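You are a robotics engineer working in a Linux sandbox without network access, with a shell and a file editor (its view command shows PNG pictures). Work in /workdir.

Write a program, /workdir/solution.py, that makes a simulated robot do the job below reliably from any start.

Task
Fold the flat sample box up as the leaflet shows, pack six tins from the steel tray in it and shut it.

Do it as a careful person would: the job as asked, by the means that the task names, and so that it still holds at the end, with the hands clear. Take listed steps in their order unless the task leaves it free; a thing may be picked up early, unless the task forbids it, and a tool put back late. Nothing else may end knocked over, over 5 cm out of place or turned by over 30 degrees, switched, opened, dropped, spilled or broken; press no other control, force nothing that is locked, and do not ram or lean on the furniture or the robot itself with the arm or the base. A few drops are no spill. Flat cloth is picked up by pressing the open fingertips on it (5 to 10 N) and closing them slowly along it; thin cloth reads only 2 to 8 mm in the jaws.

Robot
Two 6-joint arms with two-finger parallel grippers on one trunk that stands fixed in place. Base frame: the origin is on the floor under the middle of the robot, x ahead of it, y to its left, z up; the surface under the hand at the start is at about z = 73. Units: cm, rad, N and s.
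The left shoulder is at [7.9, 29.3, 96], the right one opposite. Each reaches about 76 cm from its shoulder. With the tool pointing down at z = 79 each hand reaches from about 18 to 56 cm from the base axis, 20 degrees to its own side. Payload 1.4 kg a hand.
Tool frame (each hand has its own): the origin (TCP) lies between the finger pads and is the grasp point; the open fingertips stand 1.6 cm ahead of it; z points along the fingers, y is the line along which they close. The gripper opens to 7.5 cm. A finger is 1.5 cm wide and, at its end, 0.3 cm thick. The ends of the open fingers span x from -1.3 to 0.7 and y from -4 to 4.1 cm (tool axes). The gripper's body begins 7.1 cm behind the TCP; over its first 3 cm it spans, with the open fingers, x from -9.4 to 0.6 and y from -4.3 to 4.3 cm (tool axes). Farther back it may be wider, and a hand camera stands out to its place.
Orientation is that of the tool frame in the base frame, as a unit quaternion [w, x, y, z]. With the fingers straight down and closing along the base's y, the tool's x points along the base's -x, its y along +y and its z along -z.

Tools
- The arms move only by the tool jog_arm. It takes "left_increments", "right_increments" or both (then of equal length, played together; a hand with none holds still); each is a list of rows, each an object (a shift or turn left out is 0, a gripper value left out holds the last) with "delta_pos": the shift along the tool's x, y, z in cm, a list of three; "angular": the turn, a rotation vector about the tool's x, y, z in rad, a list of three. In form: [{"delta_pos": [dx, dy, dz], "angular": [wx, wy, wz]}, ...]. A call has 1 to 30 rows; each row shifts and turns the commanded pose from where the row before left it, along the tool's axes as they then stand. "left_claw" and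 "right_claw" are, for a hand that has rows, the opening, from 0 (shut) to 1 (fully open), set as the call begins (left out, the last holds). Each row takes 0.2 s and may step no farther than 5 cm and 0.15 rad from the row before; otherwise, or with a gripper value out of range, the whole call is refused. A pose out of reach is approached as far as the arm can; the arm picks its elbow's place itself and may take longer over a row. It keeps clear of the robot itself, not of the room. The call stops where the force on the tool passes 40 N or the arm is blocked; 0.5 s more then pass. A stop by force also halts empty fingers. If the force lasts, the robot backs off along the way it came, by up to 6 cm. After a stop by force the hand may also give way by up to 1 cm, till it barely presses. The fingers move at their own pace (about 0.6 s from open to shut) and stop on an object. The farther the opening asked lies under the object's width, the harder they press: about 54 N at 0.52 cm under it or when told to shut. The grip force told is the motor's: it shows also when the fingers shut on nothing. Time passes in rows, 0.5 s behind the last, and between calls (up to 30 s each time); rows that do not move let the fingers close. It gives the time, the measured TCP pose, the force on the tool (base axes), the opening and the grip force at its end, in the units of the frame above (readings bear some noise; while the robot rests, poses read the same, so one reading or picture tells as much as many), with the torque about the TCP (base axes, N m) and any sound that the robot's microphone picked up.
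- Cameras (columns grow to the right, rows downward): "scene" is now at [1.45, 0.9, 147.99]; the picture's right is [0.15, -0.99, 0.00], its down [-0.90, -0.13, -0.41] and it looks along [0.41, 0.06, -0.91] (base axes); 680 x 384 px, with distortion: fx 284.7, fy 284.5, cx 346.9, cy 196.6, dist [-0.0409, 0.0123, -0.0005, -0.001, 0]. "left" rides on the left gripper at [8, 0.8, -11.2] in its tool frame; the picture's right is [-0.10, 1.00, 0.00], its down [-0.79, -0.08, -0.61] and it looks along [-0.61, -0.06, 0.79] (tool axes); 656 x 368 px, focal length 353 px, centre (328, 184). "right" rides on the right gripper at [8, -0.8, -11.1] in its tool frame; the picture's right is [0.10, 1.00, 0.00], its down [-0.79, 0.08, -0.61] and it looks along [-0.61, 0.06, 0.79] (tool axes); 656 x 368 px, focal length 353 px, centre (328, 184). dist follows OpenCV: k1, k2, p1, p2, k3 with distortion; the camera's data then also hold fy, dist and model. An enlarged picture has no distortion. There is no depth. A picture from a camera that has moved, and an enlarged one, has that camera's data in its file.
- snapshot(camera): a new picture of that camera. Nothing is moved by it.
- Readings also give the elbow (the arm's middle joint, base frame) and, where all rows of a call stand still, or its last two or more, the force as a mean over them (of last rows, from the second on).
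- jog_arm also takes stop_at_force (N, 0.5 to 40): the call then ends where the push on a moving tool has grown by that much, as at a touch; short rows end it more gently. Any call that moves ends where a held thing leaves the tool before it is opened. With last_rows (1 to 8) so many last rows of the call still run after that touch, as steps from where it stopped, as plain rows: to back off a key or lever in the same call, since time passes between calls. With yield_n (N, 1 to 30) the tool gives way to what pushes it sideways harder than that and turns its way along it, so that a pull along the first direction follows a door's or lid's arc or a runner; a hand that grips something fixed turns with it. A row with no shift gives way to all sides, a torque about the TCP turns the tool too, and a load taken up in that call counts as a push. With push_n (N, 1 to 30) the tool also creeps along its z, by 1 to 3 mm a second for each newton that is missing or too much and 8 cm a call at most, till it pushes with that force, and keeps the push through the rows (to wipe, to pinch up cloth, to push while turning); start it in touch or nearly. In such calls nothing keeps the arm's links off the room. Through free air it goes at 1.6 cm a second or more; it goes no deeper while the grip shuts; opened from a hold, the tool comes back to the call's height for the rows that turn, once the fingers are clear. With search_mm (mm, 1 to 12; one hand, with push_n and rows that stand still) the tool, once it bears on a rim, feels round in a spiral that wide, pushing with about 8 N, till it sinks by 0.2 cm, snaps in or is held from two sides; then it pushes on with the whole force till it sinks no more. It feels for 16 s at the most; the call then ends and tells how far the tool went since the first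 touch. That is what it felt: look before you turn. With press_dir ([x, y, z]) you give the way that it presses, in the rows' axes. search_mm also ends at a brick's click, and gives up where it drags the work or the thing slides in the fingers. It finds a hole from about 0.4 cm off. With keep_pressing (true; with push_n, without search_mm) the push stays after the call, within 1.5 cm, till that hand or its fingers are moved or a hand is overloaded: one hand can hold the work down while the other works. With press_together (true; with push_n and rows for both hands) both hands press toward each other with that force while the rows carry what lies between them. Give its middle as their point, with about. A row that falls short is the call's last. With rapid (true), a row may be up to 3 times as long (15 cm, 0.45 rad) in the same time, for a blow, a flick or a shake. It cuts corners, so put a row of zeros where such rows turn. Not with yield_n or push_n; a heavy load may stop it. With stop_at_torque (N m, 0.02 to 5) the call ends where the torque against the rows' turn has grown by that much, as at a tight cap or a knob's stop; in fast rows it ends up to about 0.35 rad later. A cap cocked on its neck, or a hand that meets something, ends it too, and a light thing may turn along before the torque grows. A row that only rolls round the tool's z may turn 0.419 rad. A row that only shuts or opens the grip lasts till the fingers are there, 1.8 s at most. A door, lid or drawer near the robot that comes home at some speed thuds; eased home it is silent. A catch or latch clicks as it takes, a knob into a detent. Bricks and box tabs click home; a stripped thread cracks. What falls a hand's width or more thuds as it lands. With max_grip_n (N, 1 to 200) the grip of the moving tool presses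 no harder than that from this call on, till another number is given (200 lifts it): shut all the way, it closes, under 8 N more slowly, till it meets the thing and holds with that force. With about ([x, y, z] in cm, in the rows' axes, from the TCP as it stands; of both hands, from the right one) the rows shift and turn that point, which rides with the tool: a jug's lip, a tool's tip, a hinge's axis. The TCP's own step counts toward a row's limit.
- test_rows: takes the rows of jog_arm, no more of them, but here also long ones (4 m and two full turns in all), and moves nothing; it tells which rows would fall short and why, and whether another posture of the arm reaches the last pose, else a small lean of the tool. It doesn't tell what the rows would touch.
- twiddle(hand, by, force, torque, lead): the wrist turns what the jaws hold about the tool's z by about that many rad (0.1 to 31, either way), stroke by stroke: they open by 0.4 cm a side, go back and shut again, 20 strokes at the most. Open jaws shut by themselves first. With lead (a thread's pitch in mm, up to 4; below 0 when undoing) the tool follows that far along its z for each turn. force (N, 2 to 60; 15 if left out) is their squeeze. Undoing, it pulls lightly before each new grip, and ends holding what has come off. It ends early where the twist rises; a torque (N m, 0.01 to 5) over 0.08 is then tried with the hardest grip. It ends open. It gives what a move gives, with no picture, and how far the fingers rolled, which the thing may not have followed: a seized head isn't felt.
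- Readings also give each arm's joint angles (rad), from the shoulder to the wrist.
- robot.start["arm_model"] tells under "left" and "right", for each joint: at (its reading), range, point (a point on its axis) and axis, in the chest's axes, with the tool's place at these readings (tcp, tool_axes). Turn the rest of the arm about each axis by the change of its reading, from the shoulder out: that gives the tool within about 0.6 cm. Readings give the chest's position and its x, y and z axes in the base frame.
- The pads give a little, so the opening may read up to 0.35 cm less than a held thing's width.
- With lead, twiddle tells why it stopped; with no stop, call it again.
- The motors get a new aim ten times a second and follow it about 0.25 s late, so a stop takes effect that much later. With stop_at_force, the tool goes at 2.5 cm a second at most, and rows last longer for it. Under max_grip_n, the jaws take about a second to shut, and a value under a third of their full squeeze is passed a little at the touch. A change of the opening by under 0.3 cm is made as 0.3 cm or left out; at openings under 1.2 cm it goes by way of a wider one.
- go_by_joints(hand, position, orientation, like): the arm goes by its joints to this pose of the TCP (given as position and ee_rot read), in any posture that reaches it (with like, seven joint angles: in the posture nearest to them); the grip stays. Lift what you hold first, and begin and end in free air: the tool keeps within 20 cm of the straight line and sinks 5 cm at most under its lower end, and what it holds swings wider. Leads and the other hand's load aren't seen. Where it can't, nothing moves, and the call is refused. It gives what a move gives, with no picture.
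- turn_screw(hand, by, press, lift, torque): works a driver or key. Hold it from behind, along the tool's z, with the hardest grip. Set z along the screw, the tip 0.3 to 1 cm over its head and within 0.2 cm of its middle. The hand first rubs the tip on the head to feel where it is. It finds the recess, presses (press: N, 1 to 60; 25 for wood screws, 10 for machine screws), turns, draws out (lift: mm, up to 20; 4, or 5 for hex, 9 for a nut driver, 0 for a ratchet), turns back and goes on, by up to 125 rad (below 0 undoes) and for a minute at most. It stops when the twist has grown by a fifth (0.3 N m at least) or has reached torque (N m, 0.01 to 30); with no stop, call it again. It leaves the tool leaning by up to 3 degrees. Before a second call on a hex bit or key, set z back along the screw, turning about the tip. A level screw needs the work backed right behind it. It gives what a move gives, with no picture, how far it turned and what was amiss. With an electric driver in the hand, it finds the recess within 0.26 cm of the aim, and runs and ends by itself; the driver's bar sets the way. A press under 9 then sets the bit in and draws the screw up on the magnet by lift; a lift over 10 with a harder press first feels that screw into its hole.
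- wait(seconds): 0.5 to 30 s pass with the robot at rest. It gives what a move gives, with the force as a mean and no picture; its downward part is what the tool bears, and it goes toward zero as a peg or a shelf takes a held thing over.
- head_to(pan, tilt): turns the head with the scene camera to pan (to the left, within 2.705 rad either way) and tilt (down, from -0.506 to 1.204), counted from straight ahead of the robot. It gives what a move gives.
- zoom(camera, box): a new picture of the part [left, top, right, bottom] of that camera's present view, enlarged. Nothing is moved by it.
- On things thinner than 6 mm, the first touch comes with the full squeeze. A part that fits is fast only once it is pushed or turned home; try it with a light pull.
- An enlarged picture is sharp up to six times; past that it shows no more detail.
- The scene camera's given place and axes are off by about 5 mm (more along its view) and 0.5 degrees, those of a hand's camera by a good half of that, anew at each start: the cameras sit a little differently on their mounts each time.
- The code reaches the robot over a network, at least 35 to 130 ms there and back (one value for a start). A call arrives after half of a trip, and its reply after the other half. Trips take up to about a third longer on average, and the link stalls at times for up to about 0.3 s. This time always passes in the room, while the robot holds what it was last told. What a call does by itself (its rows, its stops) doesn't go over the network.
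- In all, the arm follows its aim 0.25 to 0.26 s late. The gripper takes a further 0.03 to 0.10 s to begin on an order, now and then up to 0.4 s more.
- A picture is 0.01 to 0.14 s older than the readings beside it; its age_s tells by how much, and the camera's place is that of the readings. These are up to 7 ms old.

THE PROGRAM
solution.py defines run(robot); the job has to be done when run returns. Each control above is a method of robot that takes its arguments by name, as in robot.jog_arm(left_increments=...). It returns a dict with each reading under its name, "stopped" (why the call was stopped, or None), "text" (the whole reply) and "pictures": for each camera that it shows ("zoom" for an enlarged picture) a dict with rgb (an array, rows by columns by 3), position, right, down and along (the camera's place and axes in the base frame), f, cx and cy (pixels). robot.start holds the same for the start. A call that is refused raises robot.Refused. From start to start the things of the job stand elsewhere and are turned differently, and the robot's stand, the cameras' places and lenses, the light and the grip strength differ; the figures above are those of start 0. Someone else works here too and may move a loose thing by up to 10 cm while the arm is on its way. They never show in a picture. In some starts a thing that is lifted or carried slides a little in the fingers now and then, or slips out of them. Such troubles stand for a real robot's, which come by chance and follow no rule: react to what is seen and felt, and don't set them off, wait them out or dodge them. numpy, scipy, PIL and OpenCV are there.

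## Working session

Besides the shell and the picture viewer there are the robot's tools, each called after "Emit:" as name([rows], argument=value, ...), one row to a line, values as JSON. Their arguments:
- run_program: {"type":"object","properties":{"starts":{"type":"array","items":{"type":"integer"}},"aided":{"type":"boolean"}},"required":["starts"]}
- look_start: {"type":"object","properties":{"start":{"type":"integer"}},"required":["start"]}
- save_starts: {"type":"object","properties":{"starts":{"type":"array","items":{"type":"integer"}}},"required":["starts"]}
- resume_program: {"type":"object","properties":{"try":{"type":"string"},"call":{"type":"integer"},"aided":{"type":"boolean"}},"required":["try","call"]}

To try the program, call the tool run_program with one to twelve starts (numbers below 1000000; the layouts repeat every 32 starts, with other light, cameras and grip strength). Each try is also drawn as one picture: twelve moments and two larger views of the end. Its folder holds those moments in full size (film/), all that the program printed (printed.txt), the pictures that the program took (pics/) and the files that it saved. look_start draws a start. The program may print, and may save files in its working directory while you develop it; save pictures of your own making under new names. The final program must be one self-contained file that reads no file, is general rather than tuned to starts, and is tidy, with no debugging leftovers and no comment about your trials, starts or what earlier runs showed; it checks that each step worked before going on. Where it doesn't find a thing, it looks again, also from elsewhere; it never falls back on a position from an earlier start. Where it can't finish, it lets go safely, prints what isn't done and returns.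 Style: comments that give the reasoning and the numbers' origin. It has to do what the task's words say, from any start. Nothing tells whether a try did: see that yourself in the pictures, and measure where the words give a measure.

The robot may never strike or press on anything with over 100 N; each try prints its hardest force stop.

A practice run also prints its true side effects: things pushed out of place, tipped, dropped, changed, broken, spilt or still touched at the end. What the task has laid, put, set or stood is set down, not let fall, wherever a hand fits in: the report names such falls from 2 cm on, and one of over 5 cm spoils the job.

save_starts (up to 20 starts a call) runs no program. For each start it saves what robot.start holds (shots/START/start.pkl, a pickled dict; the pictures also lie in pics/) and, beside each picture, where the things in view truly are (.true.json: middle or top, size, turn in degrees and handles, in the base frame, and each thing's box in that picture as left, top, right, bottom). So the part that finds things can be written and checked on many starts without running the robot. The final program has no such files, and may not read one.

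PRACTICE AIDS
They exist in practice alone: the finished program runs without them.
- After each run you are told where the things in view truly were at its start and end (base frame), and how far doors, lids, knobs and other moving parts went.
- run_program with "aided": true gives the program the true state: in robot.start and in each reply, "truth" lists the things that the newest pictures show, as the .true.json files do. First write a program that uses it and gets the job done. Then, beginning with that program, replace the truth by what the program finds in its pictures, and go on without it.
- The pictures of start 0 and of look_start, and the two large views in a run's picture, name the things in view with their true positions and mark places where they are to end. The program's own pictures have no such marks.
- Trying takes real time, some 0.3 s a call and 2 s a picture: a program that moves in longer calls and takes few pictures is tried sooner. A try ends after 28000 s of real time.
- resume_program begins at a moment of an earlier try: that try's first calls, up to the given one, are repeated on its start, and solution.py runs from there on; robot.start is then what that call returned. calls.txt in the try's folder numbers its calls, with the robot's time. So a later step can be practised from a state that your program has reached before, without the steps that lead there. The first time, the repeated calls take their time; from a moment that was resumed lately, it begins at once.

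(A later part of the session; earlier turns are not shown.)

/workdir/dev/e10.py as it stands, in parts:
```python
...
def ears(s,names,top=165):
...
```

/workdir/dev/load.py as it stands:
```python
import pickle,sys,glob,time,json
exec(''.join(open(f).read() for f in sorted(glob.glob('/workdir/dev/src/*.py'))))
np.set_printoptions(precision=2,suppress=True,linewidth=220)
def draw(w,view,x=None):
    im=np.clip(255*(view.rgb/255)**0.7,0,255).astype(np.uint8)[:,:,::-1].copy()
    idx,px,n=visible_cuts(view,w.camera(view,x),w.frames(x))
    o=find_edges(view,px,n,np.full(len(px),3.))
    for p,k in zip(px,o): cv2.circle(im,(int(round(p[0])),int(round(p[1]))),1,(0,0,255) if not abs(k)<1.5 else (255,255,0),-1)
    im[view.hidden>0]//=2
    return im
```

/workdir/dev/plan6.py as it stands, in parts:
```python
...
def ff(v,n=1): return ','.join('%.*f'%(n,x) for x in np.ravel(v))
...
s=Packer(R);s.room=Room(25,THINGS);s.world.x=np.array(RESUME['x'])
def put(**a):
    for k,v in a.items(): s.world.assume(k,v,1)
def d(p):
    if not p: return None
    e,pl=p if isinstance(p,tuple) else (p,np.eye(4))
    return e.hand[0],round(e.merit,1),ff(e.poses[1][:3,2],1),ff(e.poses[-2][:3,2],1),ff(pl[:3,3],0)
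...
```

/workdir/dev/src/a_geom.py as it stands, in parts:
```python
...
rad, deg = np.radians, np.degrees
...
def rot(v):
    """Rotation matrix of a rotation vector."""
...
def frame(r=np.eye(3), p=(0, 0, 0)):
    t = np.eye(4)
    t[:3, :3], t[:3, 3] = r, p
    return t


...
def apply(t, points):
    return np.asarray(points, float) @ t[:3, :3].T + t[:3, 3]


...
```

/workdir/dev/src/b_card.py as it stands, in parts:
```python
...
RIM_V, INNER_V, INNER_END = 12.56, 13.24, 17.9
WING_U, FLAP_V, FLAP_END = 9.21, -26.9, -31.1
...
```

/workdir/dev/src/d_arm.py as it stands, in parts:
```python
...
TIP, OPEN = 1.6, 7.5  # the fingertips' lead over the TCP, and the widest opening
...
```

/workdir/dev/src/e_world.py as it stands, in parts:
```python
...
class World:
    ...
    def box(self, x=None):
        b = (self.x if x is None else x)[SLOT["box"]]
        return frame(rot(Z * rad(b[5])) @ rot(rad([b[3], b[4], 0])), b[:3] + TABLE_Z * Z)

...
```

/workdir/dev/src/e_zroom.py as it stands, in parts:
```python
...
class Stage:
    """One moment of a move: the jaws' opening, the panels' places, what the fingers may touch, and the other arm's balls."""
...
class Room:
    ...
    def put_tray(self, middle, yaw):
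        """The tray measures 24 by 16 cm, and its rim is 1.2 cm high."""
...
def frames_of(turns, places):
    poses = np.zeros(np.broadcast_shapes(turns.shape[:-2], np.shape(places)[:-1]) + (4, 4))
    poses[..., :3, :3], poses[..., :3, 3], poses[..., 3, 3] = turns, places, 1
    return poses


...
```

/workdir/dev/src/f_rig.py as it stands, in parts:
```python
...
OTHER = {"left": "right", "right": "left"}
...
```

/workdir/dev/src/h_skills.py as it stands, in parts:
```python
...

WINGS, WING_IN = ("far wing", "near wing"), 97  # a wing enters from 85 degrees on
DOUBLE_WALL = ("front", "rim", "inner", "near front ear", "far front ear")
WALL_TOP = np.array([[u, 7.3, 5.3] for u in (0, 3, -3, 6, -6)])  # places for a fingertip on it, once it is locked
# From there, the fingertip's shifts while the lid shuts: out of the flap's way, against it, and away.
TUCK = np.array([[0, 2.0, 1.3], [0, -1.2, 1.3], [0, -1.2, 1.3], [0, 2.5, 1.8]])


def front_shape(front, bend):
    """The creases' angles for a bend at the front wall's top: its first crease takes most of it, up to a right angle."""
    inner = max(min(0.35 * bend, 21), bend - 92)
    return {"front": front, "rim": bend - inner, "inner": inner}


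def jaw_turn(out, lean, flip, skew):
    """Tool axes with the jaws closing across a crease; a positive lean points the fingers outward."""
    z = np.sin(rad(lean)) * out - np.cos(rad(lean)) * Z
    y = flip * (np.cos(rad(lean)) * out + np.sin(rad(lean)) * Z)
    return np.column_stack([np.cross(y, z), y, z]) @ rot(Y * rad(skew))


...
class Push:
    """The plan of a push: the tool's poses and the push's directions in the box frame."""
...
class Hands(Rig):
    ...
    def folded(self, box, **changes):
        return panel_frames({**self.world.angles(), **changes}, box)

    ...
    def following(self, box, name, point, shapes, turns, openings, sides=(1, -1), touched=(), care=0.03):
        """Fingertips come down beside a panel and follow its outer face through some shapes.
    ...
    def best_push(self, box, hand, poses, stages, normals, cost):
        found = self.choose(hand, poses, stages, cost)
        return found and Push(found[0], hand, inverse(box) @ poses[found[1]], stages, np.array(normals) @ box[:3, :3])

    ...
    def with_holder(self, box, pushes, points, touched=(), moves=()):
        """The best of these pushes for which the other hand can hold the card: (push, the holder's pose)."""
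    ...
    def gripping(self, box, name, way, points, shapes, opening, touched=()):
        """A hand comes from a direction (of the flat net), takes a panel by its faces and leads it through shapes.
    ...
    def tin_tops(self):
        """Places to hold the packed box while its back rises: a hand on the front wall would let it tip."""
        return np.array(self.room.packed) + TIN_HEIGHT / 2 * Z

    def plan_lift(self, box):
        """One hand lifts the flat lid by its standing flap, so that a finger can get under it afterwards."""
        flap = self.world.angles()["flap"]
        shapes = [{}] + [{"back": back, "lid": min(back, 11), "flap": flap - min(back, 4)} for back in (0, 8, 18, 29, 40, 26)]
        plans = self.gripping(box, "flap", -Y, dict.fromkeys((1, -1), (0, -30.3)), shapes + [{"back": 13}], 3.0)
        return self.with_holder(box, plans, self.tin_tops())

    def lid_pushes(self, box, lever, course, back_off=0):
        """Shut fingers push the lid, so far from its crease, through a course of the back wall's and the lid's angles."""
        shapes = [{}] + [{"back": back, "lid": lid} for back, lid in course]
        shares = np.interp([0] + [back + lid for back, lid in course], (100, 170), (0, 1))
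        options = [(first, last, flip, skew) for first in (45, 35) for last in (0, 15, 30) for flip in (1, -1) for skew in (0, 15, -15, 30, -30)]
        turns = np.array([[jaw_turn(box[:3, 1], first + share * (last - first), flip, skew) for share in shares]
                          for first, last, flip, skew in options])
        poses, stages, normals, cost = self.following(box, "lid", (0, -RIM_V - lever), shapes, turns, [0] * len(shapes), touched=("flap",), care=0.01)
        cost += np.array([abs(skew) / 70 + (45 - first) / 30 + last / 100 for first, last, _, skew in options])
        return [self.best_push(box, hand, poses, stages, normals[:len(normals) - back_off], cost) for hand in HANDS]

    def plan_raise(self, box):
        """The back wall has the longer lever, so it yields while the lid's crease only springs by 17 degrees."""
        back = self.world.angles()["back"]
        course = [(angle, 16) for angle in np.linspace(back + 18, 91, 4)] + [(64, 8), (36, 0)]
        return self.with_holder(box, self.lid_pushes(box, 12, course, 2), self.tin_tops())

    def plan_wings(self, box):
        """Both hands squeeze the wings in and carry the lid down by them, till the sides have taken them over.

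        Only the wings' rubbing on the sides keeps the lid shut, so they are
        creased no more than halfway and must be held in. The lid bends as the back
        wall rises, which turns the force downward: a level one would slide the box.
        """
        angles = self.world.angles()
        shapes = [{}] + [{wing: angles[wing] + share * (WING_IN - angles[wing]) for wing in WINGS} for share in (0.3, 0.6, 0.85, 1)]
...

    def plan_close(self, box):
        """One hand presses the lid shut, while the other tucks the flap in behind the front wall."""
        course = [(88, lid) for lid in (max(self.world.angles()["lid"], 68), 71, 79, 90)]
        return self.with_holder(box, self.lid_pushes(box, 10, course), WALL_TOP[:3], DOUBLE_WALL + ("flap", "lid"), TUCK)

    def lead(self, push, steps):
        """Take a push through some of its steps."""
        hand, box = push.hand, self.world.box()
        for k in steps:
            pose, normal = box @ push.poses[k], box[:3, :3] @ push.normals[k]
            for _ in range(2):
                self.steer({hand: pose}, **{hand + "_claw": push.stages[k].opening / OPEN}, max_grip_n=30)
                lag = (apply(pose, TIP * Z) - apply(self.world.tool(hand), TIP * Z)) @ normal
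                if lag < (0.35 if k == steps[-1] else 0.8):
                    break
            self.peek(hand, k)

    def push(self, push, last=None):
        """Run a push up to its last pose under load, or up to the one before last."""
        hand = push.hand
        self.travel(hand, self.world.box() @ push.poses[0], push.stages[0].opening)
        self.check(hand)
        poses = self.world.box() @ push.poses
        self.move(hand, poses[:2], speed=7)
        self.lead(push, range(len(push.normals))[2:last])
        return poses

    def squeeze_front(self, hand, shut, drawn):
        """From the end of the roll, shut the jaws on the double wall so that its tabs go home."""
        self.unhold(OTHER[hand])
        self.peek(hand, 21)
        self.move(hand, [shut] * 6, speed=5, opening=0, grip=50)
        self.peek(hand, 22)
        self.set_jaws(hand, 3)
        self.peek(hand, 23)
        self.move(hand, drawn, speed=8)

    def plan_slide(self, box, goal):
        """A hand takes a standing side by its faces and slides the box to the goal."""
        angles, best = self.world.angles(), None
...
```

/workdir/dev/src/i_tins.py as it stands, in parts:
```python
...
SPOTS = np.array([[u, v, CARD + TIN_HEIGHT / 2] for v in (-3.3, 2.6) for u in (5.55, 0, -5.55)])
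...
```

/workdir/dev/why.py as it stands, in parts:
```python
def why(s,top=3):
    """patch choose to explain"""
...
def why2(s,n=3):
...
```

```bash
cd /workdir; cat dev/e16.py dev/src/i_tins.py; grep -n "FINGER =" -A3 dev/src/d_arm.py; cat dev/res.py dev/plan6.py | head -60; dev/l.sh 049 200 2>/dev/null | head -0; cat dev/l.sh dev/g.sh
```

```text
def retry(s,f,*a):
    for i in range(3):
        try: return f(s,*a)
        except Trouble as e:
            log('NOTE trouble',e)
            if s.carrying: raise
            s.let_go();see(s,'right','free',0.7)
def tins(s):
    while len(s.room.packed)<6:
        clear(s,'left');clear(s,'right');v=see(s,'scene','free')
        f=find_tins(v,s.world.camera(v),75.6,np.array([26.,-8]),(40,40),0.2);log('NOTE tins',[(ff(p[:2]),round(float(c),2)) for p,c in f])
        s.room.loose=[p for p,c in f][:6-len(s.room.packed)]
        picks=[s.tin_grips(s.world.box(),m,TIN_OPEN,5) for m in s.room.loose]
        for tin,h,pick,spot,place in s.arrange(lambda box:s.plan_packing(box,picks)):
            log('PLAN tin',h,ff(tin),ff(spot),ff(pick[:3,2]),ff(place[:3,1]))
            inside=s.take_tin(tin,h,pick);log('NOTE inside',ff(inside,2));s.set_tin(h,inside,spot,place);log('NOTE packed',ff(s.room.packed[-1]))
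    s.note_packed(see(s,h,'free',0.3));log('NOTE all',[ff(p[:2]) for p in s.room.packed]);mark(s,'packed')
def lid(s):
    tops=np.array(s.room.packed)+1.1*Z
    e,place=s.arrange(lambda box:s.plan_lift(box,tops));h=e.hand;say('lift',e,place)
    clear(s,h);s.hold(OTHER[h],place,14);s.turn(e);see(s,h,'free',0.3);mark(s,'lifted')
    e,place2=s.plan_close(s.world.box(),tops,[(30,10),(50,10),(70,10),(88,12),(90,30),(90,45),(90,60),(90,75),(90,90)],7);say('close',e,place2)
    if gap_between(place,place2)[0]>0.1 or gap_between(place,place2)[1]>0.05: s.unhold(OTHER[h]);s.hold(OTHER[e.hand],place2,14)
    poses=s.push(e,7);mark(s,'pushed');h=e.hand
    P=s.bear_down(h,poses[-1],apply(poses[-1],TIP*Z),12);s.peek(h,1)
    s.move(h,[P,shifted(P,6*Z)],speed=6);see(s,h,'free',0.3)
def main(robot,S):
    s=resume(robot);S.append(s);PEEK[0]=lambda k:k==99
    retry(s,crease,'near wing',4.14,86,172,(-21.3,-19.5,-23))
    retry(s,crease,'flap',4.2,88,172,(0,3,-3))
    retry(s,tins);PEEK[0]=lambda k:True
    lid(s)
    clear(s,'left');clear(s,'right');see(s,'scene','free');mark(s,'end')


# ---------------------------------------------------------------- the tins
TIN_OPEN, TIN_LOOSE = 6.6, 5.1  # the opening to take a tin, and to let it go among others
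# The lid's wings come down to 8.7 cm from the middle and its flap to v = 5.9. These
# spots keep about a centimetre from them and between the tins, and more between the rows for a finger.
SPOTS = np.array([[u, v, CARD + TIN_HEIGHT / 2] for v in (-3.3, 2.6) for u in (5.55, 0, -5.55)])
OVER_TINS, OVER_WALLS = 3.3, 6.4  # how high a tin is carried


class Packer(Hands):
    def tin_grips(self, box, middle, opening, rise):
        """For each hand and tilt about the jaws' line, the best way round to hold a tin here: {(hand, tilt): (merit, pose)}."""
        stages, grips = [Stage(opening, self.folded(box), ("table", "floor", "near back ear", "far back ear"))] * 3, {}
        for tilt in (0, 15, -15, 28, -28, 40, -40):
            turns = np.array([jaw_turn(rot(Z * yaw) @ X, 0, 1, tilt) for yaw in rad(np.arange(0, 360, 10))])
            down = frames_of(turns, middle + (0.3 + abs(tilt) / 200) * Z - turns @ TIN_GRIP)
            poses = np.stack([frame(p=height * Z) @ down for height in (rise, rise / 2, 0)], 1)
            for hand in HANDS:
                found = self.choose(hand, poses, stages, np.full(len(down), abs(tilt) / 100))
                if found:
                    grips[hand, tilt] = found[0], down[found[1]]
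        return grips

    def free_spots(self):
        packed = np.reshape(self.room.packed, (-1, 3))
        return np.delete(SPOTS, linear_sum_assignment(cdist(packed, SPOTS))[1], 0)

    def plan_packing(self, box, picks):
        """A spot and a grip for each loose tin, good in any order: (tin, hand, pick, spot, place in the box frame)s."""
        spots, packed = self.free_spots(), self.room.packed
        options = []
        for k, spot in enumerate(spots):
            self.room.packed = [*packed, *np.delete(spots, k, 0)]
            places = self.tin_grips(box, apply(box, spot), TIN_LOOSE, OVER_WALLS)
            self.room.packed = packed
            options.append([max(((grips[key][0] + places[key][0], key, grips[key][1], places[key][1]) for key in grips if key in places),
                                key=lambda option: option[0], default=None) for grips in picks])
            if not any(options[-1]):
                return None
        pairs = zip(*linear_sum_assignment([[option[0] if option else -99 for option in row] for row in options], maximize=True))
        chosen = [(options[k][n], self.room.loose[n], spots[k]) for k, n in pairs]
        if all(option for option, _, _ in chosen):
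            return [(tin, hand, pick, spot, inverse(box) @ place) for (_, (hand, _), pick, place), tin, spot in chosen]
        return None

    def tins_near(self, view, middle, reach):
        """The tins that a hand's view shows at about this place and height, nearest first."""
        found = find_tins(view, self.world.camera(view), middle[2] + TIN_HEIGHT / 2, middle[:2] - reach - 3, [2 * reach + 6] * 2, 0.1)
        return sorted((at for at, score in found if score > 0.6), key=lambda at: np.linalg.norm(at - middle))

    def take_tin(self, tin, hand, pick):
        """Gives the tin's middle in the tool frame."""
        self.travel(hand, shifted(pick, 5 * Z), TIN_OPEN)
        seen = self.tins_near(self.snap(hand), tin, 3)
        if not seen:
            raise Trouble("a tin is not where it was")
        pick = shifted(pick, seen[0] - tin)
        self.move(hand, shifted(pick, OVER_TINS * Z), speed=8)
        self.steer({hand: pick})
        if self.force(hand)[2] > 12:
            raise Trouble("a finger came down on something")
        self.set_jaws(hand, 0, 45, rows=5)
        inside = apply(inverse(self.world.tool(hand)), seen[0]) * [1, 0, 1]
        self.room.loose = [other for other in self.room.loose if other is not tin]
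        self.carrying.add(hand)
        self.move(hand, shifted(pick, OVER_TINS * Z), speed=8)
        self.feel_tin(hand)
        return inside

    def feel_tin(self, hand):
        if not -0.7 < self.world.opening[hand] - 2 * TIN_RADIUS < 0.4:
            self.carrying.discard(hand)
            raise Trouble("the tin is not in the jaws")

    def carry(self, hand, goal):
        """Take a tin to a pose above the box, level, and no higher than it must go."""
        frames, start = self.world.frames(), self.here(hand)
        poses = np.array([between(start, goal, share) for share in np.linspace(0, 1, 17)])
        tins = poses[:, :3, 3] + poses[:, :3, :3] @ TIN_GRIP
        near_box = NET["floor"].outside(apply(inverse(frames["floor"]), tins)) < 6.5
        poses[:, 2, 3] = np.where(np.maximum.accumulate(near_box), goal[2, 3], start[2, 3])
        stages = [Stage(2 * TIN_RADIUS, frames, other=self.balls(OTHER[hand]))] * len(poses)
        if self.room.spare(hand, poses[None], stages)[0] > 0:
            self.move(hand, poses, speed=16)
        else:
            self.move(hand, shifted(start, (OVER_WALLS - OVER_TINS) * Z))
            self.travel(hand, goal)
        self.feel_tin(hand)

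    def note_packed(self, view):
        """Correct the places of the packed tins that this view shows."""
        box = self.world.box()
        for at in apply(inverse(box), np.reshape(self.tins_near(view, apply(box, SPOTS.mean(0)), 9), (-1, 3))):
            for k, middle in enumerate(self.room.packed):
                if np.linalg.norm(at - middle) < 1.5:
                    self.room.packed[k] = at

    def set_tin(self, hand, inside, spot, place):
        self.carry(hand, shifted(self.world.box() @ place, OVER_WALLS * Z))
        self.note_packed(self.check(hand))
        for other in self.room.packed:  # give way to a neighbour that stands off its spot
            spot = spot + unit(spot - other) * np.clip(2 * TIN_RADIUS + 0.7 - np.linalg.norm(spot - other), 0, 0.4)
        down = self.world.box() @ shifted(place, spot - apply(place, inside))
        self.move(hand, [shifted(down, OVER_WALLS * Z), shifted(down, OVER_TINS * Z)], speed=8)
        self.steer({hand: shifted(down, 0.8 * Z)})
        if self.force(hand)[2] > 12:
            raise Trouble("the tin came down on something")
        self.steer({hand: shifted(down, -0.2 * Z)}, speed=5)
        self.feel_tin(hand)
        self.room.packed.append(apply(inverse(self.world.box()) @ self.world.tool(hand), inside) * [1, 1, 0] + spot * Z)
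        self.set_jaws(hand, TIN_LOOSE, rows=2)
        self.carrying.discard(hand)
        self.move(hand, shifted(down, OVER_WALLS * Z), speed=12)
54:FINGER = ((1.6, -0.6, 0.7, 0.28), (-1.4, -4.1, 0.7, 0.8), (-6.2, -9.4, 0.7, 2.5))
55-TIP, OPEN = 1.6, 7.5  # the fingertips' lead over the TCP, and the widest opening
56-
57-
# python3 dev/res.py run call -> dev/resume.py
import pickle,sys,glob,numpy as np
d=pickle.load(open(glob.glob('/workdir/runs/%s*/snap.pkl'%sys.argv[1])[0],'rb'))[int(sys.argv[2])]
c=lambda v:v.tolist() if isinstance(v,np.ndarray) else {k:c(x) for k,x in v.items()} if isinstance(v,dict) else list(v) if isinstance(v,set) else v
d=c(d);d['n']=int(sys.argv[2])
open('/workdir/dev/resume.py','w').write('RESUME=%r\n'%d)
import sys;sys.path.insert(0,'dev')
from load import *
exec(open('dev/why.py').read());exec(open('dev/resume.py').read())
def ff(v,n=1): return ','.join('%.*f'%(n,x) for x in np.ravel(v))
class R: start=pickle.load(open('shots/10/start.pkl','rb'))
def rect(c,yaw,a,b): return [np.array(c)+rot(Z*rad(yaw))[:2,:2]@[i*a,j*b] for i,j in((1,1),(-1,1),(-1,-1),(1,-1))]
THINGS={'tray':Slab(rect([43,11.9],65,12,8),73,75.7),'leaflet':Slab(rect([68,-22],0,7,19),73,100)}
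s=Packer(R);s.room=Room(25,THINGS);s.world.x=np.array(RESUME['x'])
def put(**a):
    for k,v in a.items(): s.world.assume(k,v,1)
def d(p):
    if not p: return None
    e,pl=p if isinstance(p,tuple) else (p,np.eye(4))
    return e.hand[0],round(e.merit,1),ff(e.poses[1][:3,2],1),ff(e.poses[-2][:3,2],1),ff(pl[:3,3],0)
if __name__=='__main__':
  for x,y,yaw in ((39.6,-23.5,3),(39.6,-27,3),(40,-18,10),(44,-23,10)):
    B=frame(rot(Z*rad(yaw)),[x,y,73]);print(x,y,yaw)
    t=time.time();put(front=0,rim=13,inner=4);print(' scoop',d(s.plan_scoop(B)),round(time.time()-t,1))
    t=time.time();put(front=45,rim=14,inner=5);print(' bend',d(s.plan_bend(B,112)),round(time.time()-t,1))
    t=time.time();put(front=42,rim=40,inner=7);print(' roll',d(s.plan_roll(B)),round(time.time()-t,1))
#!/bin/bash
# print the newest run's log from line $1
d=$(ls -d /workdir/runs/* | tail -1); grep -v STATE $d/log.txt | awk -v n=${1:-0} '$1>=n' | cut -c1-${2:-250}
#!/bin/bash
/workdir/dev/l.sh ${1:-0} 400 | grep -E "PLAN|PEEK|free|TEXT|MARK|NOTE${2:+|$2}" | sed "s/ front ear/F/g;s/ back ear/B/g;s/'//g;s/: /=/g;s/, / /g" | cut -c1-250
```

```bash
cd /workdir; cat dev/src/c_view.py; sed -n 1,101p dev/src/d_arm.py
```

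```text
# ---------------------------------------------------------------- pictures
class View:
    """One picture, with its camera's pose (camera to base) and lens."""

    def __init__(self, camera, picture):
        self.camera = camera
        self.rgb = np.asarray(picture["rgb"], np.float32)
        r = np.column_stack([picture["right"], picture["down"], picture["along"]])
        self.pose = frame(Rotation.from_matrix(r).as_matrix(), picture["position"])
        self.focal = np.array([picture["f"], picture.get("fy", picture["f"])])
        self.centre = np.array([picture["cx"], picture["cy"]]) - 0.5  # as array indices
        self.dist = np.array(picture.get("dist", np.zeros(5)), float)
        self.size = np.array(self.rgb.shape[1::-1])
        smooth = cv2.GaussianBlur(self.rgb, (0, 0), 0.7)
        # Green minus red is linear in a mixed pixel, so it places an edge truly;
        # divided by the brightness it tells card (0.2) from wood (-0.07) and greys (0).
        self.excess = smooth[..., 1] - smooth[..., 0]
        self.level = smooth[..., 1] + smooth[..., 0] + 10
        self.hidden = self.bare = np.zeros(self.excess.shape, np.uint8)  # for the card, and for the tins

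    def project(self, points, pose=None):
        local = apply(inverse(self.pose if pose is None else pose), points)
        xy = np.clip(local[..., :2] / np.maximum(local[..., 2:], 1e-2), -3, 3)
        if self.dist.any():
            k1, k2, p1, p2, k3 = self.dist
            x, y = xy[..., 0], xy[..., 1]
            r2 = x * x + y * y
            gain = 1 + r2 * (k1 + r2 * (k2 + r2 * k3))
            xy = np.stack([x * gain + 2 * p1 * x * y + p2 * (r2 + 2 * x * x),
                           y * gain + p1 * (r2 + 2 * y * y) + 2 * p2 * x * y], -1)
        return xy * self.focal + self.centre

    def onto_plane(self, pixels, height):
        """Where the rays through these pixels meet a level plane."""
        xy = (np.asarray(pixels, float).reshape(-1, 2) - self.centre) / self.focal
        if self.dist.any():
            xy = cv2.undistortPoints(xy[:, None], np.eye(3), self.dist)[:, 0]
        rays = np.column_stack([xy, np.ones(len(xy))]) @ self.pose[:3, :3].T
        eye = self.pose[:3, 3]
        return eye + rays * ((height - eye[2]) / np.minimum(rays[:, 2:], -1e-3))

    @staticmethod
    def sample(image, pixels):
        at = np.asarray(pixels, np.float32)
        flat = at.reshape(-1, at.shape[-2], 2)
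        values = cv2.remap(image, flat[..., 0], flat[..., 1], cv2.INTER_LINEAR, borderMode=cv2.BORDER_REPLICATE)
        return values.reshape(at.shape[:-1] + image.shape[2:])

    def shows(self, pixels, mask=None):
        inside = np.all((pixels > 3) & (pixels < self.size - 4), -1)
        index = np.clip(pixels, 0, self.size - 1).astype(int)
        return inside & ((self.hidden if mask is None else mask)[index[..., 1], index[..., 0]] == 0)

    def hide(self, points, pose=None, grow=0):
        """Mark the picture of a convex body, given by its corners, as not telling anything."""
        local = apply(inverse(self.pose if pose is None else pose), points)
        if (local[:, 2] > 1).sum() >= 3:
            hull = cv2.convexHull(self.project(points[local[:, 2] > 1], pose).astype(np.int32))
            cv2.fillConvexPoly(self.hidden, hull, 1)
            if grow:
                cv2.polylines(self.hidden, [hull], True, 1, 2 * grow)


GREEN = 0.09  # between the card's 0.2 and the 0.04 that a colour cast gives to grey


def first_panel_hit(frames, eye, targets):
    """For rays from the eye through the targets: the nearest panel's share of the way (inf: none)."""
    nearest = np.full(len(targets), np.inf)
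    for name, panel in NET.items():
        back = inverse(frames[name])
        start, rays = apply(back, eye), (targets - eye) @ back[:3, :3].T
        face = CARD if start[2] > CARD / 2 else 0.0
        share = (face - start[2]) / np.where(np.abs(rays[:, 2]) < 1e-9, 1e-9, rays[:, 2])
        hit = (share > 0) & (panel.outside(start + share[:, None] * rays) < 0)
        nearest = np.where(hit, np.minimum(nearest, share), nearest)
    return nearest


def place_cuts(frames, index):
    stack = np.array(list(frames[name] for name in NET))[CUT_PANEL[index]]
    turn = stack[:, :3, :3]
    return [np.einsum("nij,nj->ni", turn, CUT_POINT[index]) + stack[:, :3, 3],
            np.einsum("nij,nj->ni", turn, CUT_OUT[index]), np.einsum("nij,nj->ni", turn, CUT_FACE[index])]


def visible_cuts(view, pose, frames):
    """The cut edges at which this view should show green turning into something else.

    Gives their indices, pixels and outward directions in the picture. The cut
    itself is brown, so an edge shows against other card too if the cut faces the eye.
    """
    index = np.arange(len(CUT_PANEL))
    points, out, face = place_cuts(frames, index)
    eye = pose[:3, 3]
    sight = unit(eye - points)
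    pixels = view.project(points, pose)
    keep = (np.sum(face * sight, 1) > 0.12) & view.shows(pixels)
    index, points, out, face, sight, pixels = (a[keep] for a in (index, points, out, face, sight, pixels))
    along = unit(view.project(points + 0.05 * np.cross(out, face), pose) - pixels + 1e-9)
    normal = np.column_stack([along[:, 1], -along[:, 0]])
    normal *= np.sign(np.sum(normal * (view.project(points + 0.05 * out, pose) - pixels), 1))[:, None]
    distance = np.linalg.norm(eye - points, axis=1)
    pixel_size = distance / view.focal[0]
    unblocked = first_panel_hit(frames, eye, points - 0.1 * out) > 1 - 0.25 / distance
    cut_shows = CARD * np.sum(out * sight, 1) > 1.6 * pixel_size
    beside = points + (normal @ pose[:3, :2].T) * np.maximum(3 * pixel_size, 0.12)[:, None]
    on_table = np.isinf(first_panel_hit(frames, eye, beside))
    keep = unblocked & (cut_shows | on_table)
    return index[keep], pixels[keep], normal[keep]


def edge_strength(view, pixels, normal, reach):
    """Along each normal, at every pixel within reach: how clearly green ends there (0 to 1)."""
    steps = np.arange(-reach - 3, reach + 4)
    line = pixels[:, None] + steps[None, :, None] * normal[:, None]
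    excess, level = view.sample(view.excess, line), view.sample(view.level, line)
    inner = (excess[:, :-6] + excess[:, 1:-5]) / (level[:, :-6] + level[:, 1:-5])
    fall = (excess[:, 2:-4] - excess[:, 4:-2]) / np.minimum(level[:, 1:-5], 400)
    outer = np.minimum(excess[:, 4:-2] / level[:, 4:-2], excess[:, 5:-1] / level[:, 5:-1])
    good = (inner > GREEN) & (outer < 0.7 * inner) & view.shows(line[:, 1:-5]) & view.shows(line[:, 5:-1])
    return np.where(good, np.maximum(fall, 0), 0.0)


def find_edges(view, pixels, normal, reach):
    """The nearest clear end of the green along each normal, each within its reach: pixels, or nan."""
    if not len(pixels):
        return np.zeros(0)
    widest = int(np.ceil(reach.max())) + 1
    strength = edge_strength(view, pixels, normal, widest)
    peak = (strength[:, 1:-1] >= strength[:, :-2]) & (strength[:, 1:-1] >= strength[:, 2:]) & (strength[:, 1:-1] > 0.035)
    offsets = np.arange(-widest + 1, widest)
    share = np.abs(offsets) / reach[:, None]
    merit = np.where(peak & (share <= 1), np.minimum(strength[:, 1:-1], 0.1) * np.exp(-2 * share ** 2), 0)
    best = merit.argmax(1)
    rows = np.arange(len(best))
    a, b, c = strength[rows, best], strength[rows, best + 1], strength[rows, best + 2]
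    fine = np.where((a > 0) & (c > 0), 0.5 * (a - c) / np.minimum(a - 2 * b + c, -1e-6), 0)
    return np.where(merit.max(1) > 0, offsets[best] + fine, np.nan)



# ---------------------------------------------------------------- the arms
# Link sizes (cm) and joint ranges (rad) are those of robot.start["arm_model"].
# The left arm is the mirror image of the right one.
SIGN = {"left": -1, "right": 1}
SHOULDER_OUT, SHOULDER_Z, UPPER_ARM, FOREARM, FOREARM_BEND, WRIST_LINK = 2.0, 96.0, 26.4, 25.22, 0.2403, 7.39
WRIST_TO_TCP = np.array([4.41, 0.0, 16.63])
JOINT_LOW = np.array([-2.583, -1.536, 0.035, -1.536, 0.035, -2.059])
JOINT_HIGH = np.array([3.019, 2.059, 3.054, 1.536, 3.107, 2.059])


def arm_base(hand):
    return np.array([6.0, -30.0 * SIGN[hand], 0.0])


def arm_chain(hand, q):
    """The tool's pose for six joint angles, and each joint's point and axis."""
    s = SIGN[hand]
    plane = rot(Z * s * q[0])
    out, across = plane[:, 0], plane[:, 1]
    points = [arm_base(hand), arm_base(hand) + SHOULDER_OUT * out + SHOULDER_Z * Z]
    for length, slope in ((UPPER_ARM, q[1]), (FOREARM, q[1] + q[2] - FOREARM_BEND), (WRIST_LINK, sum(q[1:4]))):
        points.append(points[-1] + length * (np.sin(slope) * out + np.cos(slope) * Z))
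    wrist = plane @ rot(Y * sum(q[1:4])) @ rot(X * s * (q[4] - np.pi / 2))
    r = wrist @ rot(Z * s * q[5])
    joint_axes = [s * Z, across, across, across, s * wrist[:, 0], s * wrist[:, 2]]
    return frame(r, points[-1] + r @ WRIST_TO_TCP), np.array(points + points[-1:]), np.array(joint_axes)


def arm_angles(hand, poses):
    """Elbow-up joint angles for tool poses (any number), and the room left to the nearest joint limit."""
    s = SIGN[hand]
    r = poses[..., :3, :3]
    wrist = poses[..., :3, 3] - r @ WRIST_TO_TCP - arm_base(hand)
    bearing = np.arctan2(wrist[..., 1], wrist[..., 0])
    c, n = np.cos(bearing)[..., None], np.sin(bearing)[..., None]
    out, across = c * r[..., 0, :] + n * r[..., 1, :], c * r[..., 1, :] - n * r[..., 0, :]
    pitch = np.arctan2(out[..., 2], r[..., 2, 2]) % (2 * np.pi)
    far = np.hypot(wrist[..., 0], wrist[..., 1]) - SHOULDER_OUT - WRIST_LINK * np.sin(pitch)
    up = wrist[..., 2] - SHOULDER_Z - WRIST_LINK * np.cos(pitch)
    cosine = (far ** 2 + up ** 2 - UPPER_ARM ** 2 - FOREARM ** 2) / (2 * UPPER_ARM * FOREARM)
    bend = np.arccos(np.clip(cosine, -1, 1))
    lean = np.arctan2(far, up) - np.arctan2(FOREARM * np.sin(bend), UPPER_ARM + FOREARM * np.cos(bend))
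    q = np.stack([s * bearing, lean, bend + FOREARM_BEND, pitch - lean - bend - FOREARM_BEND,
                  np.pi / 2 - s * np.arcsin(np.clip(across[..., 2], -1, 1)),
                  s * np.arctan2(across[..., 0], across[..., 1])], -1)
    room = np.minimum(q - JOINT_LOW, JOINT_HIGH - q).min(-1)
    return q, np.minimum(room, np.where(cosine < 1, 0.5 * bend - 0.1, -0.1 - 3 * (cosine - 1)))


# The hand in its tool frame, from the robot's description and its outline in the
# hand cameras. A finger's cross sections: z, x from, x to, thickness.
FINGER = ((1.6, -0.6, 0.7, 0.28), (-1.4, -4.1, 0.7, 0.8), (-6.2, -9.4, 0.7, 2.5))
TIP, OPEN = 1.6, 7.5  # the fingertips' lead over the TCP, and the widest opening


def box_corners(x, y, z):
    return np.array([[a, b, c] for a in x for b in y for c in z], float)


def finger_pieces(opening):
    """The corners of each finger's two convex halves."""
    pieces = []
    for side in (1, -1):
        rings = [box_corners((x0, x1), side * (opening / 2 + np.array([0, thick])), (z,)) for z, x0, x1, thick in FINGER]
        pieces += [np.vstack(rings[:2]), np.vstack(rings[1:])]
    return pieces


def hand_pieces(opening):
    half = max(4.6, opening / 2 + 2.6)
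    return finger_pieces(opening) + [box_corners((-9.4, 0.9), (-half, half), (-6.4, -10.1))]


WRIST_PIECES = [box_corners((-7.6, -1.2), (-3.2, 3.2), (-10, -20)),  # the gripper's motor
                box_corners((5.5, 10.8), (-3, 3), (-10, -14.8)),  # the camera
                box_corners((-2, 7), (-1.3, 1.3), (-12, -15))]  # its stalk


def link_piece(a, b, radius):
    return np.vstack([p + box_corners(*[(-radius, radius)] * 3) * 0.85 for p in (a, b)])


def arm_pieces(hand, q, opening):
    """Convex pieces that cover the whole arm, in the base frame."""
    tool, points, _ = arm_chain(hand, q)
    links = [link_piece(a, b, r) for a, b, r in zip(points[1:4], points[2:5], (6, 5, 4.5))]
    return [apply(tool, piece) for piece in hand_pieces(opening) + WRIST_PIECES] + links


def sag(hand, q):
    """How far the joints give under the arm's weight, beyond their mean (degrees).

    Hand-camera views of a known object give 0.25 and 0.6 degrees per N m at the
    elbow and the wrist; the masses (kg) need only be rough for that.
    """
    tool, points, joint_axes = arm_chain(hand, q)
    loads = ((1.0, (points[2] + points[3]) / 2), (0.4, points[4]), (0.8, apply(tool, [-3.5, 0, -10])))
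    torque = [sum(0.0981 * m * joint_axes[j] @ np.cross(at - points[j], -Z) for m, at in loads[j - 2:]) for j in (2, 3)]
    return np.array([0, 0, 0.25 * (torque[0] - 4.0), 0.6 * (torque[1] - 0.7), 0, 0])
```

```bash
cd /workdir; python3 - <<'EOF'
import re
p='dev/src/h_skills.py';t=open(p).read()
a=t.index('    def plan_wings(self, box):');b=t.index('    def lead(self, push, steps):')
open('dev/old_wings.txt','w').write(t[a:b])
new='''    def plan_close(self, box):
        """One hand pushes the lid shut; the other holds the front wall till the wings have entered, and then tucks the flap in."""
        angles = self.world.angles()
        course = [(angles["back"] + share * (89 - angles["back"]), max(lid, angles["lid"])) for share, lid in ((0.33, 5), (0.66, 11), (1, 17), (1, 35), (1, 50))]
        best = None
        for along in (-3, 0, 3):
            for push in filter(None, self.lid_pushes(box, (along, 7.5), course + SHUTTING)):
                first = Push(push.merit, push.hand, push.poses[:-len(SHUTTING)], push.stages[:-len(SHUTTING)], None)
                held, tuck = self.with_holder(box, [first], WALL_TOP, DOUBLE_WALL), self.plan_tuck(box, push)
                if held and tuck and (best is None or push.merit + tuck.merit > best[0]):
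                    best = push.merit + tuck.merit, (push, held[1], tuck)
        return best and best[1]

    def plan_tuck(self, box, push):
        """The flat of an upright finger bends the flap in by its edge, and guides it down behind the front wall.

        Only the flap's spring and its rubbing on that wall keep the lid shut, so it is bent no farther than it must be.
        """
        def edge(back, lid, flap):
            return apply(self.folded(np.eye(4), back=back, lid=lid, flap=flap)["flap"], [0, FLAP_END, 0])

        flaps = np.arange(self.world.angles()["flap"], 120)
        tucked = [flaps[np.argmax([edge(*step, flap)[1] < TUCK_V for flap in flaps])] for step in SHUTTING]
        steps = [(0, flaps[0])] * 2 + [(0, flaps[0] + share * (tucked[0] - flaps[0])) for share in (0.3, 0.6, 0.8, 1)] + list(enumerate(tucked))[1:]
        points = np.array([edge(*SHUTTING[k], flap) for k, flap in steps])
        points[:2] = points[2] * [1, 0, 1] + np.outer(points[0, 1] + np.array([3.5, 1.0]), Y)
        points[:, 2] = np.maximum(points[:, 2], WALL_HEIGHT + 2.1)
        points[-2:] += [[0, 2.5, 0.5], [0, 4, 3]]
        options = [(along, lean, flip, skew) for along in (0, 3, -3, 5.5, -5.5) for lean in (-8, -16) for flip in (1, -1) for skew in (0, 15, -15, 30, -30)]
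        poses = []
        for along, lean, flip, skew in options:
            turn = jaw_turn(Y, lean, flip, skew)
            poses.append(box @ frames_of(turn, points + along * X - turn @ [0, -0.5 * flip, TIP - 1.5]))
        sweep = self.sweep(box, push)[-len(SHUTTING):]
        stages = [Stage(0, self.folded(box, back=SHUTTING[k][0], lid=SHUTTING[k][1], flap=flap), ("flap", "lid"), sweep[k]) for k, flap in steps]
        cost = np.array([abs(along) / 12 + abs(lean + 8) / 25 + abs(skew) / 60 for along, lean, _, skew in options])
        return self.best_push(box, OTHER[push.hand], np.array(poses), stages, [-box[:3, 1]] * len(stages), cost)

'''
t=t[:a]+new+t[b:]
t=t.replace('''    def lid_pushes(self, box, lever, course, back_off=0):
        """Shut fingers push the lid, so far from its crease, through a course of the back wall's and the lid's angles."""''','''    def lid_pushes(self, box, place, course, back_off=0):
        """Shut fingers push the lid, at a place along and from its crease, through a course of the back wall's and the lid's angles."""''')
t=t.replace('self.following(box, "lid", (0, -RIM_V - lever)','self.following(box, "lid", (place[0], -RIM_V - place[1])')
t=t.replace('self.lid_pushes(box, 12, course, 2)','self.lid_pushes(box, (0, 12), course, 2)')
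a=t.index('WINGS, WING_IN');b=t.index('def front_shape')
t=t[:a]+'''DOUBLE_WALL = ("front", "rim", "inner", "near front ear", "far front ear")
WALL_HEIGHT = 5.3
WALL_TOP = np.array([[u, 7.3, WALL_HEIGHT] for u in (0, 3, -3, 6, -6)])  # places for a fingertip on it, once it is locked
# The back wall's and the lid's angles once the wings have entered; the wings' roots then hold the back wall against its ears.
SHUTTING = [(87, 65), (86, 70), (86, 75), (86, 80), (86, 84), (87, 93)]
TUCK_V = 6.2  # the inner wall's face is at 6.8


'''+t[b:]
open(p,'w').write(t)
EOF
cat > dev/plan10.py <<'EOF'
exec(open('dev/plan6.py').read().split("if __name__")[0])
s.room.packed=list(SPOTS);s.room.things.pop('tray');s.room.put_tray([43,11.9],rad(-25))
for x,y,yaw in ((39.6,-23.5,5),(39.6,-20,5),(41,-22,15),(43,-23,10)):
    B=frame(rot(Z*rad(yaw)),[x,y,73]);print(x,y,yaw)
    t=time.time();put(back=0,lid=0,flap=49);print(' lift',d(s.plan_lift(B)),round(time.time()-t,1))
    t=time.time();put(back=8.5,lid=6,flap=49);print(' raise',d(s.plan_raise(B)),round(time.time()-t,1))
    for back,lid in((47,2),(50,53)):
        t=time.time();put(back=back,lid=lid,flap=49);p=s.plan_close(B);print(' close',p and (d(p[:2]),ff(p[0].poses[-1][:3,3]),d(p[2]),ff(p[2].poses[1][:3,0])),round(time.time()-t,1))
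    if p and x<40 and y<-23:
        for T in p[2].poses: print(ff(apply(T,TIP*Z)))
EOF
python3 dev/plan10.py
```

```text
39.6 -23.5 5
 lift None 0.0
 raise None 0.0
 close None 0.6
 close None 1.3
39.6 -20 5
 lift ('r', np.float64(-1.4), '0.4,0.6,-0.7', '0.4,0.4,-0.8', '-0,3,4') 0.3
 raise None 0.0
 close None 0.6
 close None 1.3
41 -22 15
 lift None 0.0
 raise None 0.0
 close None 0.2
 close None 1.5
43 -23 10
 lift None 0.0
 raise None 0.0
 close None 0.2
 close None 1.2
```

```bash
cd /workdir; cat dev/why.py; cat > dev/t.py <<'EOF'
exec(open('dev/plan6.py').read().split("if __name__")[0])
s.room.packed=list(SPOTS);s.room.things.pop('tray');s.room.put_tray([43,11.9],rad(-25))
print({k:round(v) for k,v in s.world.angles().items()})
B=frame(rot(Z*rad(5)),[39.6,-23.5,73]);print(s.world.x[:6])
put(back=0,lid=0,flap=49);print(s.plan_lift(B));why(s)
put(back=8.5,lid=6,flap=49);print(s.plan_raise(B));why(s)
EOF
python3 dev/t.py 2>&1 | cut -c1-250 | head -50
```

```text
def why(s,top=3):
    """patch choose to explain"""
    old=s.choose
    def choose(hand,poses,stages,cost,batch=250):
        r=old(hand,poses,stages,cost,batch)
        if r is None:
            q,room=arm_angles(hand,poses);k=room.min(1).argmax()
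            ok=np.flatnonzero(room.min(1)>0.05)
            print(hand,'n',len(poses),'reachable',len(ok),'best room',np.round(room[k],2),'q',np.round(q[k,room[k].argmin()],2))
            if len(ok):
                ok=ok[:300];sp=np.array([s.room.spare(hand,poses[ok][:,[j]],[st]) for j,st in enumerate(stages)]).T
                for i in np.argsort(-sp.min(1))[:top]: print('   ',ok[i],np.round(sp[i],1))
        else: print(hand,'ok',r)
        return r
    s.choose=choose
def worst(s,hand,pose,stage):
    q=arm_angles(hand,pose)[0];b=arm_balls(hand,pose,q,stage.opening);out=[]
    for name,p in NET.items():
        g=np.where(ON_FINGER&(name in stage.touched),9,p.distance(apply(inverse(stage.frames[name]),b)))-RADII-KEEP;out.append((round(g.min(),2),name,int(g.argmin())))
    for name,sl in list(s.room.things.items())+[('table',s.room.table),('plate',ROBOT_BODY[0])]:
        g=sl.distance(b)-RADII-KEEP
        if name=='plate': g=np.where(ON_HAND,g,99)
        out.append((round(g.min(),2),name,int(g.argmin())))
    return [(float(a),n,(np.round(HAND_BALLS[k,[0,2,5]],1).tolist() if k<len(HAND_BALLS) else 'link')) for a,n,k in sorted(out)[:2]]
def why2(s,n=3):
    old=s.choose
    def choose(hand,poses,stages,cost,batch=250):
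        r=old(hand,poses,stages,cost,batch)
        if stages[0].other is None:
            q,room=arm_angles(hand,poses);ok=np.flatnonzero(room.min(1)>0.05);print(hand,'reachable',len(ok),'min cost all',cost.min().round(2),'result',r)
            for i in ok[np.argsort(cost[ok])[:n]]:
                sp=np.array([s.room.spare(hand,poses[[i]][:,[j]],[st])[0] for j,st in enumerate(stages)]);j=sp.argmin()
                print('  ',i,round(cost[i],2),np.round(poses[i,1,:3,2],2),np.round(poses[i,1,:3,0],2),np.round(sp,1),j,worst(s,hand,poses[i,j],stages[j]))
        return r
    s.choose=choose
{'front': 90, 'rim': 87, 'inner': 93, 'back': 29, 'lid': 6, 'flap': 95, 'far': 89, 'far front ear': 90, 'far back ear': 89, 'far wing': 94, 'near': 89, 'near front ear': 90, 'near back ear': 91, 'near wing': 93}
[ 39.1  -26.56   0.    -0.     0.     3.47]
None
left n 60 reachable 0 best room [-14.35 -13.76 -12.15 -10.47  -8.25  -5.7   -9.49 -12.26] q [ 1.33  1.57  0.24  1.86  2.18 -1.72]
right n 60 reachable 9 best room [0.48 0.51 0.6  0.67 0.76 0.85 0.71 0.59] q [-0.83  0.91  1.4   0.96  0.8  -0.79]
    32 [ 0.3 -0.2  1.   2.7  1.9  4.6  2.4  0.6]
    42 [ 0.3 -0.2  1.   2.7  1.9  4.8  2.4  0.6]
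    52 [ 0.3 -0.2  1.   2.7  1.9  4.9  2.4  0.6]
None
```

```bash
cd /workdir; cat > dev/t.py <<'EOF'
exec(open('dev/plan6.py').read().split("if __name__")[0])
s.room.packed=list(SPOTS);s.room.things.pop('tray');s.room.put_tray([43,11.9],rad(-25))
why(s);why2(s)
for y in(-23.5,-19):
  B=frame(rot(Z*rad(5)),[39.6,y,73])
  put(back=0,lid=0,flap=49);print('LIFT',y,d(s.plan_lift(B)))
  put(back=8.5,lid=6,flap=49);print('RAISE',y,d(s.plan_raise(B)))
EOF
python3 dev/t.py 2>&1 | cut -c1-250 | grep -v "^left" | head -50
```

```text
right n 10 reachable 0 best room [0.04 0.26 0.26 0.45 0.58 0.67 0.73 0.65 0.46 0.37] q [-0.81  1.33  0.62  1.49  0.81 -0.86]
right reachable 0 min cost all 0.43 result None
LIFT -23.5 None
right n 60 reachable 9 best room [0.48 0.51 0.6  0.67 0.76 0.85 0.71 0.59] q [-0.83  0.91  1.4   0.96  0.8  -0.79]
    32 [ 0.3 -0.2  1.   2.7  1.9  4.6  2.4  0.6]
    42 [ 0.3 -0.2  1.   2.7  1.9  4.8  2.4  0.6]
    52 [ 0.3 -0.2  1.   2.7  1.9  4.9  2.4  0.6]
right reachable 9 min cost all 0.08 result None
   4 0.53 [ 0.44  0.65 -0.61] [-0.89  0.28 -0.35] [ 0.5 -0.3  1.   1.3  2.7  2.8  1.6  0.5] 1 [(-0.32, 'flap', [-0.9, -8.3, 0.0]), (0.44, 'table', [0.5, 1.4, -1.0])]
   14 0.68 [ 0.44  0.65 -0.61] [-0.89  0.28 -0.35] [ 0.5 -0.3  1.   1.3  2.7  2.9  1.6  0.5] 1 [(-0.32, 'flap', [-0.9, -8.3, 0.0]), (0.44, 'table', [0.5, 1.4, -1.0])]
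   24 0.83 [ 0.44  0.65 -0.61] [-0.89  0.28 -0.35] [ 0.5 -0.3  1.   1.3  2.7  3.   1.6  0.5] 1 [(-0.32, 'flap', [-0.9, -8.3, 0.0]), (0.44, 'table', [0.5, 1.4, -1.0])]
RAISE -23.5 None
right ok (np.float64(-1.3510859292396307), np.int64(9))
right reachable 1 min cost all 0.43 result (np.float64(-1.3510859292396307), np.int64(9))
   9 1.23 [ 0.35  0.63 -0.69] [-0.93  0.19 -0.31] [3.2 0.1 0.9 2.5 2.5 2.5 2.5 2.5 2.5 6.7] 1 [(0.05, 'table', [0.5, 1.4, -1.0]), (2.53, 'flap', [8.1, -12.4, 0.0])]
LIFT -19 ('r', np.float64(-1.4), '0.4,0.6,-0.7', '0.4,0.4,-0.8', '-1,2,4')
right ok (np.float64(0.011714132618106665), np.int64(2))
right reachable 12 min cost all 0.08 result (np.float64(0.011714132618106665), np.int64(2))
   2 0.3 [ 0.2   0.7  -0.68] [-0.98  0.1  -0.18] [0.5 0.6 1.8 2.2 3.5 5.6 1.3 1.3] 0 [(0.5, 'flap', [0.5, 1.4, 1.0]), (1.87, 'lid', [0.5, 1.4, 1.0])]
   12 0.45 [ 0.2   0.7  -0.68] [-0.98  0.1  -0.18] [0.5 0.6 1.8 2.2 3.5 5.8 1.3 1.3] 0 [(0.5, 'flap', [0.5, 1.4, 1.0]), (1.87, 'lid', [0.5, 1.4, 1.0])]
   4 0.53 [ 0.44  0.65 -0.61] [-0.89  0.28 -0.35] [ 0.5 -0.3  1.   1.3  2.7  2.8  1.6  0.5] 1 [(-0.32, 'flap', [-0.9, -8.3, 0.0]), (0.44, 'table', [0.5, 1.4, -1.0])]
RAISE -19 ('r', np.float64(0.0), '0.3,0.7,-0.7', '0.3,0.7,-0.7', '-0,3,4')
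```

```bash
cd /workdir; python3 - <<'EOF'
p='dev/src/h_skills.py';t=open(p).read()
a=t.index('    def plan_lift(self, box):');b=t.index('    def lid_pushes(')
t=t[:a]+'''    def plan_lift(self, box):
        """One hand lifts the flat lid by its flap, so that a finger can get under it afterwards.

        The jaws spring the flap upright, since the arm can't reach out far enough to take it as it leans.
        """
        flap = self.world.angles()["flap"]
        course = [(0, 0), (10, 9), (22, 11), (38, 11), (54, 11), (38, 7), (21, 3)]
        shapes = [{}] + [{"back": back, "lid": lid, "flap": max(flap, 77 - back - lid)} for back, lid in course]
        plans = self.gripping(box, "flap", -Y, dict.fromkeys((1, -1), (0, -30.3)), shapes, 3.4)
        return self.with_holder(box, plans, self.tin_tops())

'''+t[b:]
open(p,'w').write(t)
EOF
sed -i 's/put(back=8.5,lid=6,flap=49)/put(back=17,lid=7,flap=49)/' dev/plan10.py; python3 dev/plan10.py
```

```text
39.6 -23.5 5
 lift ('r', np.float64(-0.2), '0.0,0.2,-1.0', '0.0,0.2,-1.0', '0,3,4') 0.2
 raise ('r', np.float64(-0.2), '0.5,0.6,-0.6', '0.5,0.6,-0.6', '0,3,4') 0.2
 close None 0.5
 close None 1.3
39.6 -20 5
 lift ('r', np.float64(-0.2), '0.0,0.2,-1.0', '0.0,0.2,-1.0', '-0,3,4') 0.3
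 raise ('r', np.float64(-0.2), '0.5,0.6,-0.6', '0.5,0.6,-0.6', '-0,3,4') 0.2
 close None 0.5
 close None 1.3
41 -22 15
 lift ('r', np.float64(-0.7), '0.2,0.2,-1.0', '0.2,0.2,-1.0', '0,3,4') 0.2
 raise None 0.0
 close None 0.1
 close None 1.4
43 -23 10
 lift ('r', np.float64(-0.7), '0.2,0.2,-1.0', '0.2,0.2,-1.0', '-1,3,4') 0.1
 raise None 0.0
 close None 0.1
 close None 1.2
```

```bash
cd /workdir; cat > dev/t.py <<'EOF'
exec(open('dev/plan6.py').read().split("if __name__")[0])
s.room.packed=list(SPOTS);s.room.things.pop('tray');s.room.put_tray([43,11.9],rad(-25))
B=frame(rot(Z*rad(5)),[39.6,-22.5,73])
put(back=47,lid=5,flap=49)
angles=s.world.angles()
course = [(angles["back"] + share * (89 - angles["back"]), max(lid, angles["lid"])) for share, lid in ((0.33, 5), (0.66, 11), (1, 17), (1, 35), (1, 50))]
for lever in (7.5,10):
  for al in (-3,0,3):
    p=s.lid_pushes(B,(al,lever),course+SHUTTING)[1];print(lever,al,d(p))
    if p:
        first = Push(p.merit, p.hand, p.poses[:-len(SHUTTING)], p.stages[:-len(SHUTTING)], None)
        print('  hold',d(s.with_holder(B,[first],WALL_TOP,DOUBLE_WALL)),'tuck',d(s.plan_tuck(B,p)))
why(s)
p=s.lid_pushes(B,(0,7.5),course+SHUTTING)[1]
if p: s.plan_tuck(B,p)
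EOF
python3 dev/t.py 2>&1 | cut -c1-250 | head -50
```

```text
7.5 -3 ('r', np.float64(-0.1), '0.3,0.7,-0.7', '0.3,0.0,-1.0', '0,0,0')
  hold ('r', np.float64(-0.1), '0.3,0.7,-0.7', '0.3,0.5,-0.8', '-0,8,7') tuck None
7.5 0 None
7.5 3 None
10 -3 ('r', np.float64(0.2), '0.3,0.6,-0.8', '0.3,0.0,-1.0', '0,0,0')
  hold ('r', np.float64(0.2), '0.3,0.6,-0.8', '0.3,0.4,-0.9', '-0,8,7') tuck None
10 0 ('r', np.float64(0.2), '0.3,0.6,-0.8', '0.3,0.0,-1.0', '0,0,0')
  hold ('r', np.float64(0.2), '0.3,0.6,-0.8', '0.3,0.4,-0.9', '-0,8,7') tuck None
10 3 ('r', np.float64(0.2), '0.3,0.6,-0.8', '0.3,0.0,-1.0', '0,0,0')
  hold ('r', np.float64(0.2), '0.3,0.6,-0.8', '0.3,0.4,-0.9', '-0,8,7') tuck None
left n 60 reachable 0 best room [-11.15 -10.48  -8.86  -7.45  -5.76  -4.17  -2.95  -2.05  -1.8   -1.49  -1.19  -0.96  -0.87] q [ 1.32  1.49  0.24  1.93  2.18 -1.74]
right n 60 reachable 12 best room [0.65 0.69 0.77 0.79 0.85 0.77 0.72 0.69 0.69 0.68 0.68 0.67 0.66] q [-0.69  0.53  1.74  0.85  0.79 -0.6 ]
    4 [ 1.   0.2 -0.2  1.1  3.   3.7  4.3  4.7  4.7  4.6  4.3  3.8  2.5]
    14 [ 1.   0.2 -0.2  1.1  3.2  4.3  4.8  4.8  4.8  4.8  4.3  3.8  2.6]
    24 [ 1.   0.2 -0.2  1.1  3.3  4.7  5.   4.9  4.9  4.8  4.3  3.8  2.6]
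```

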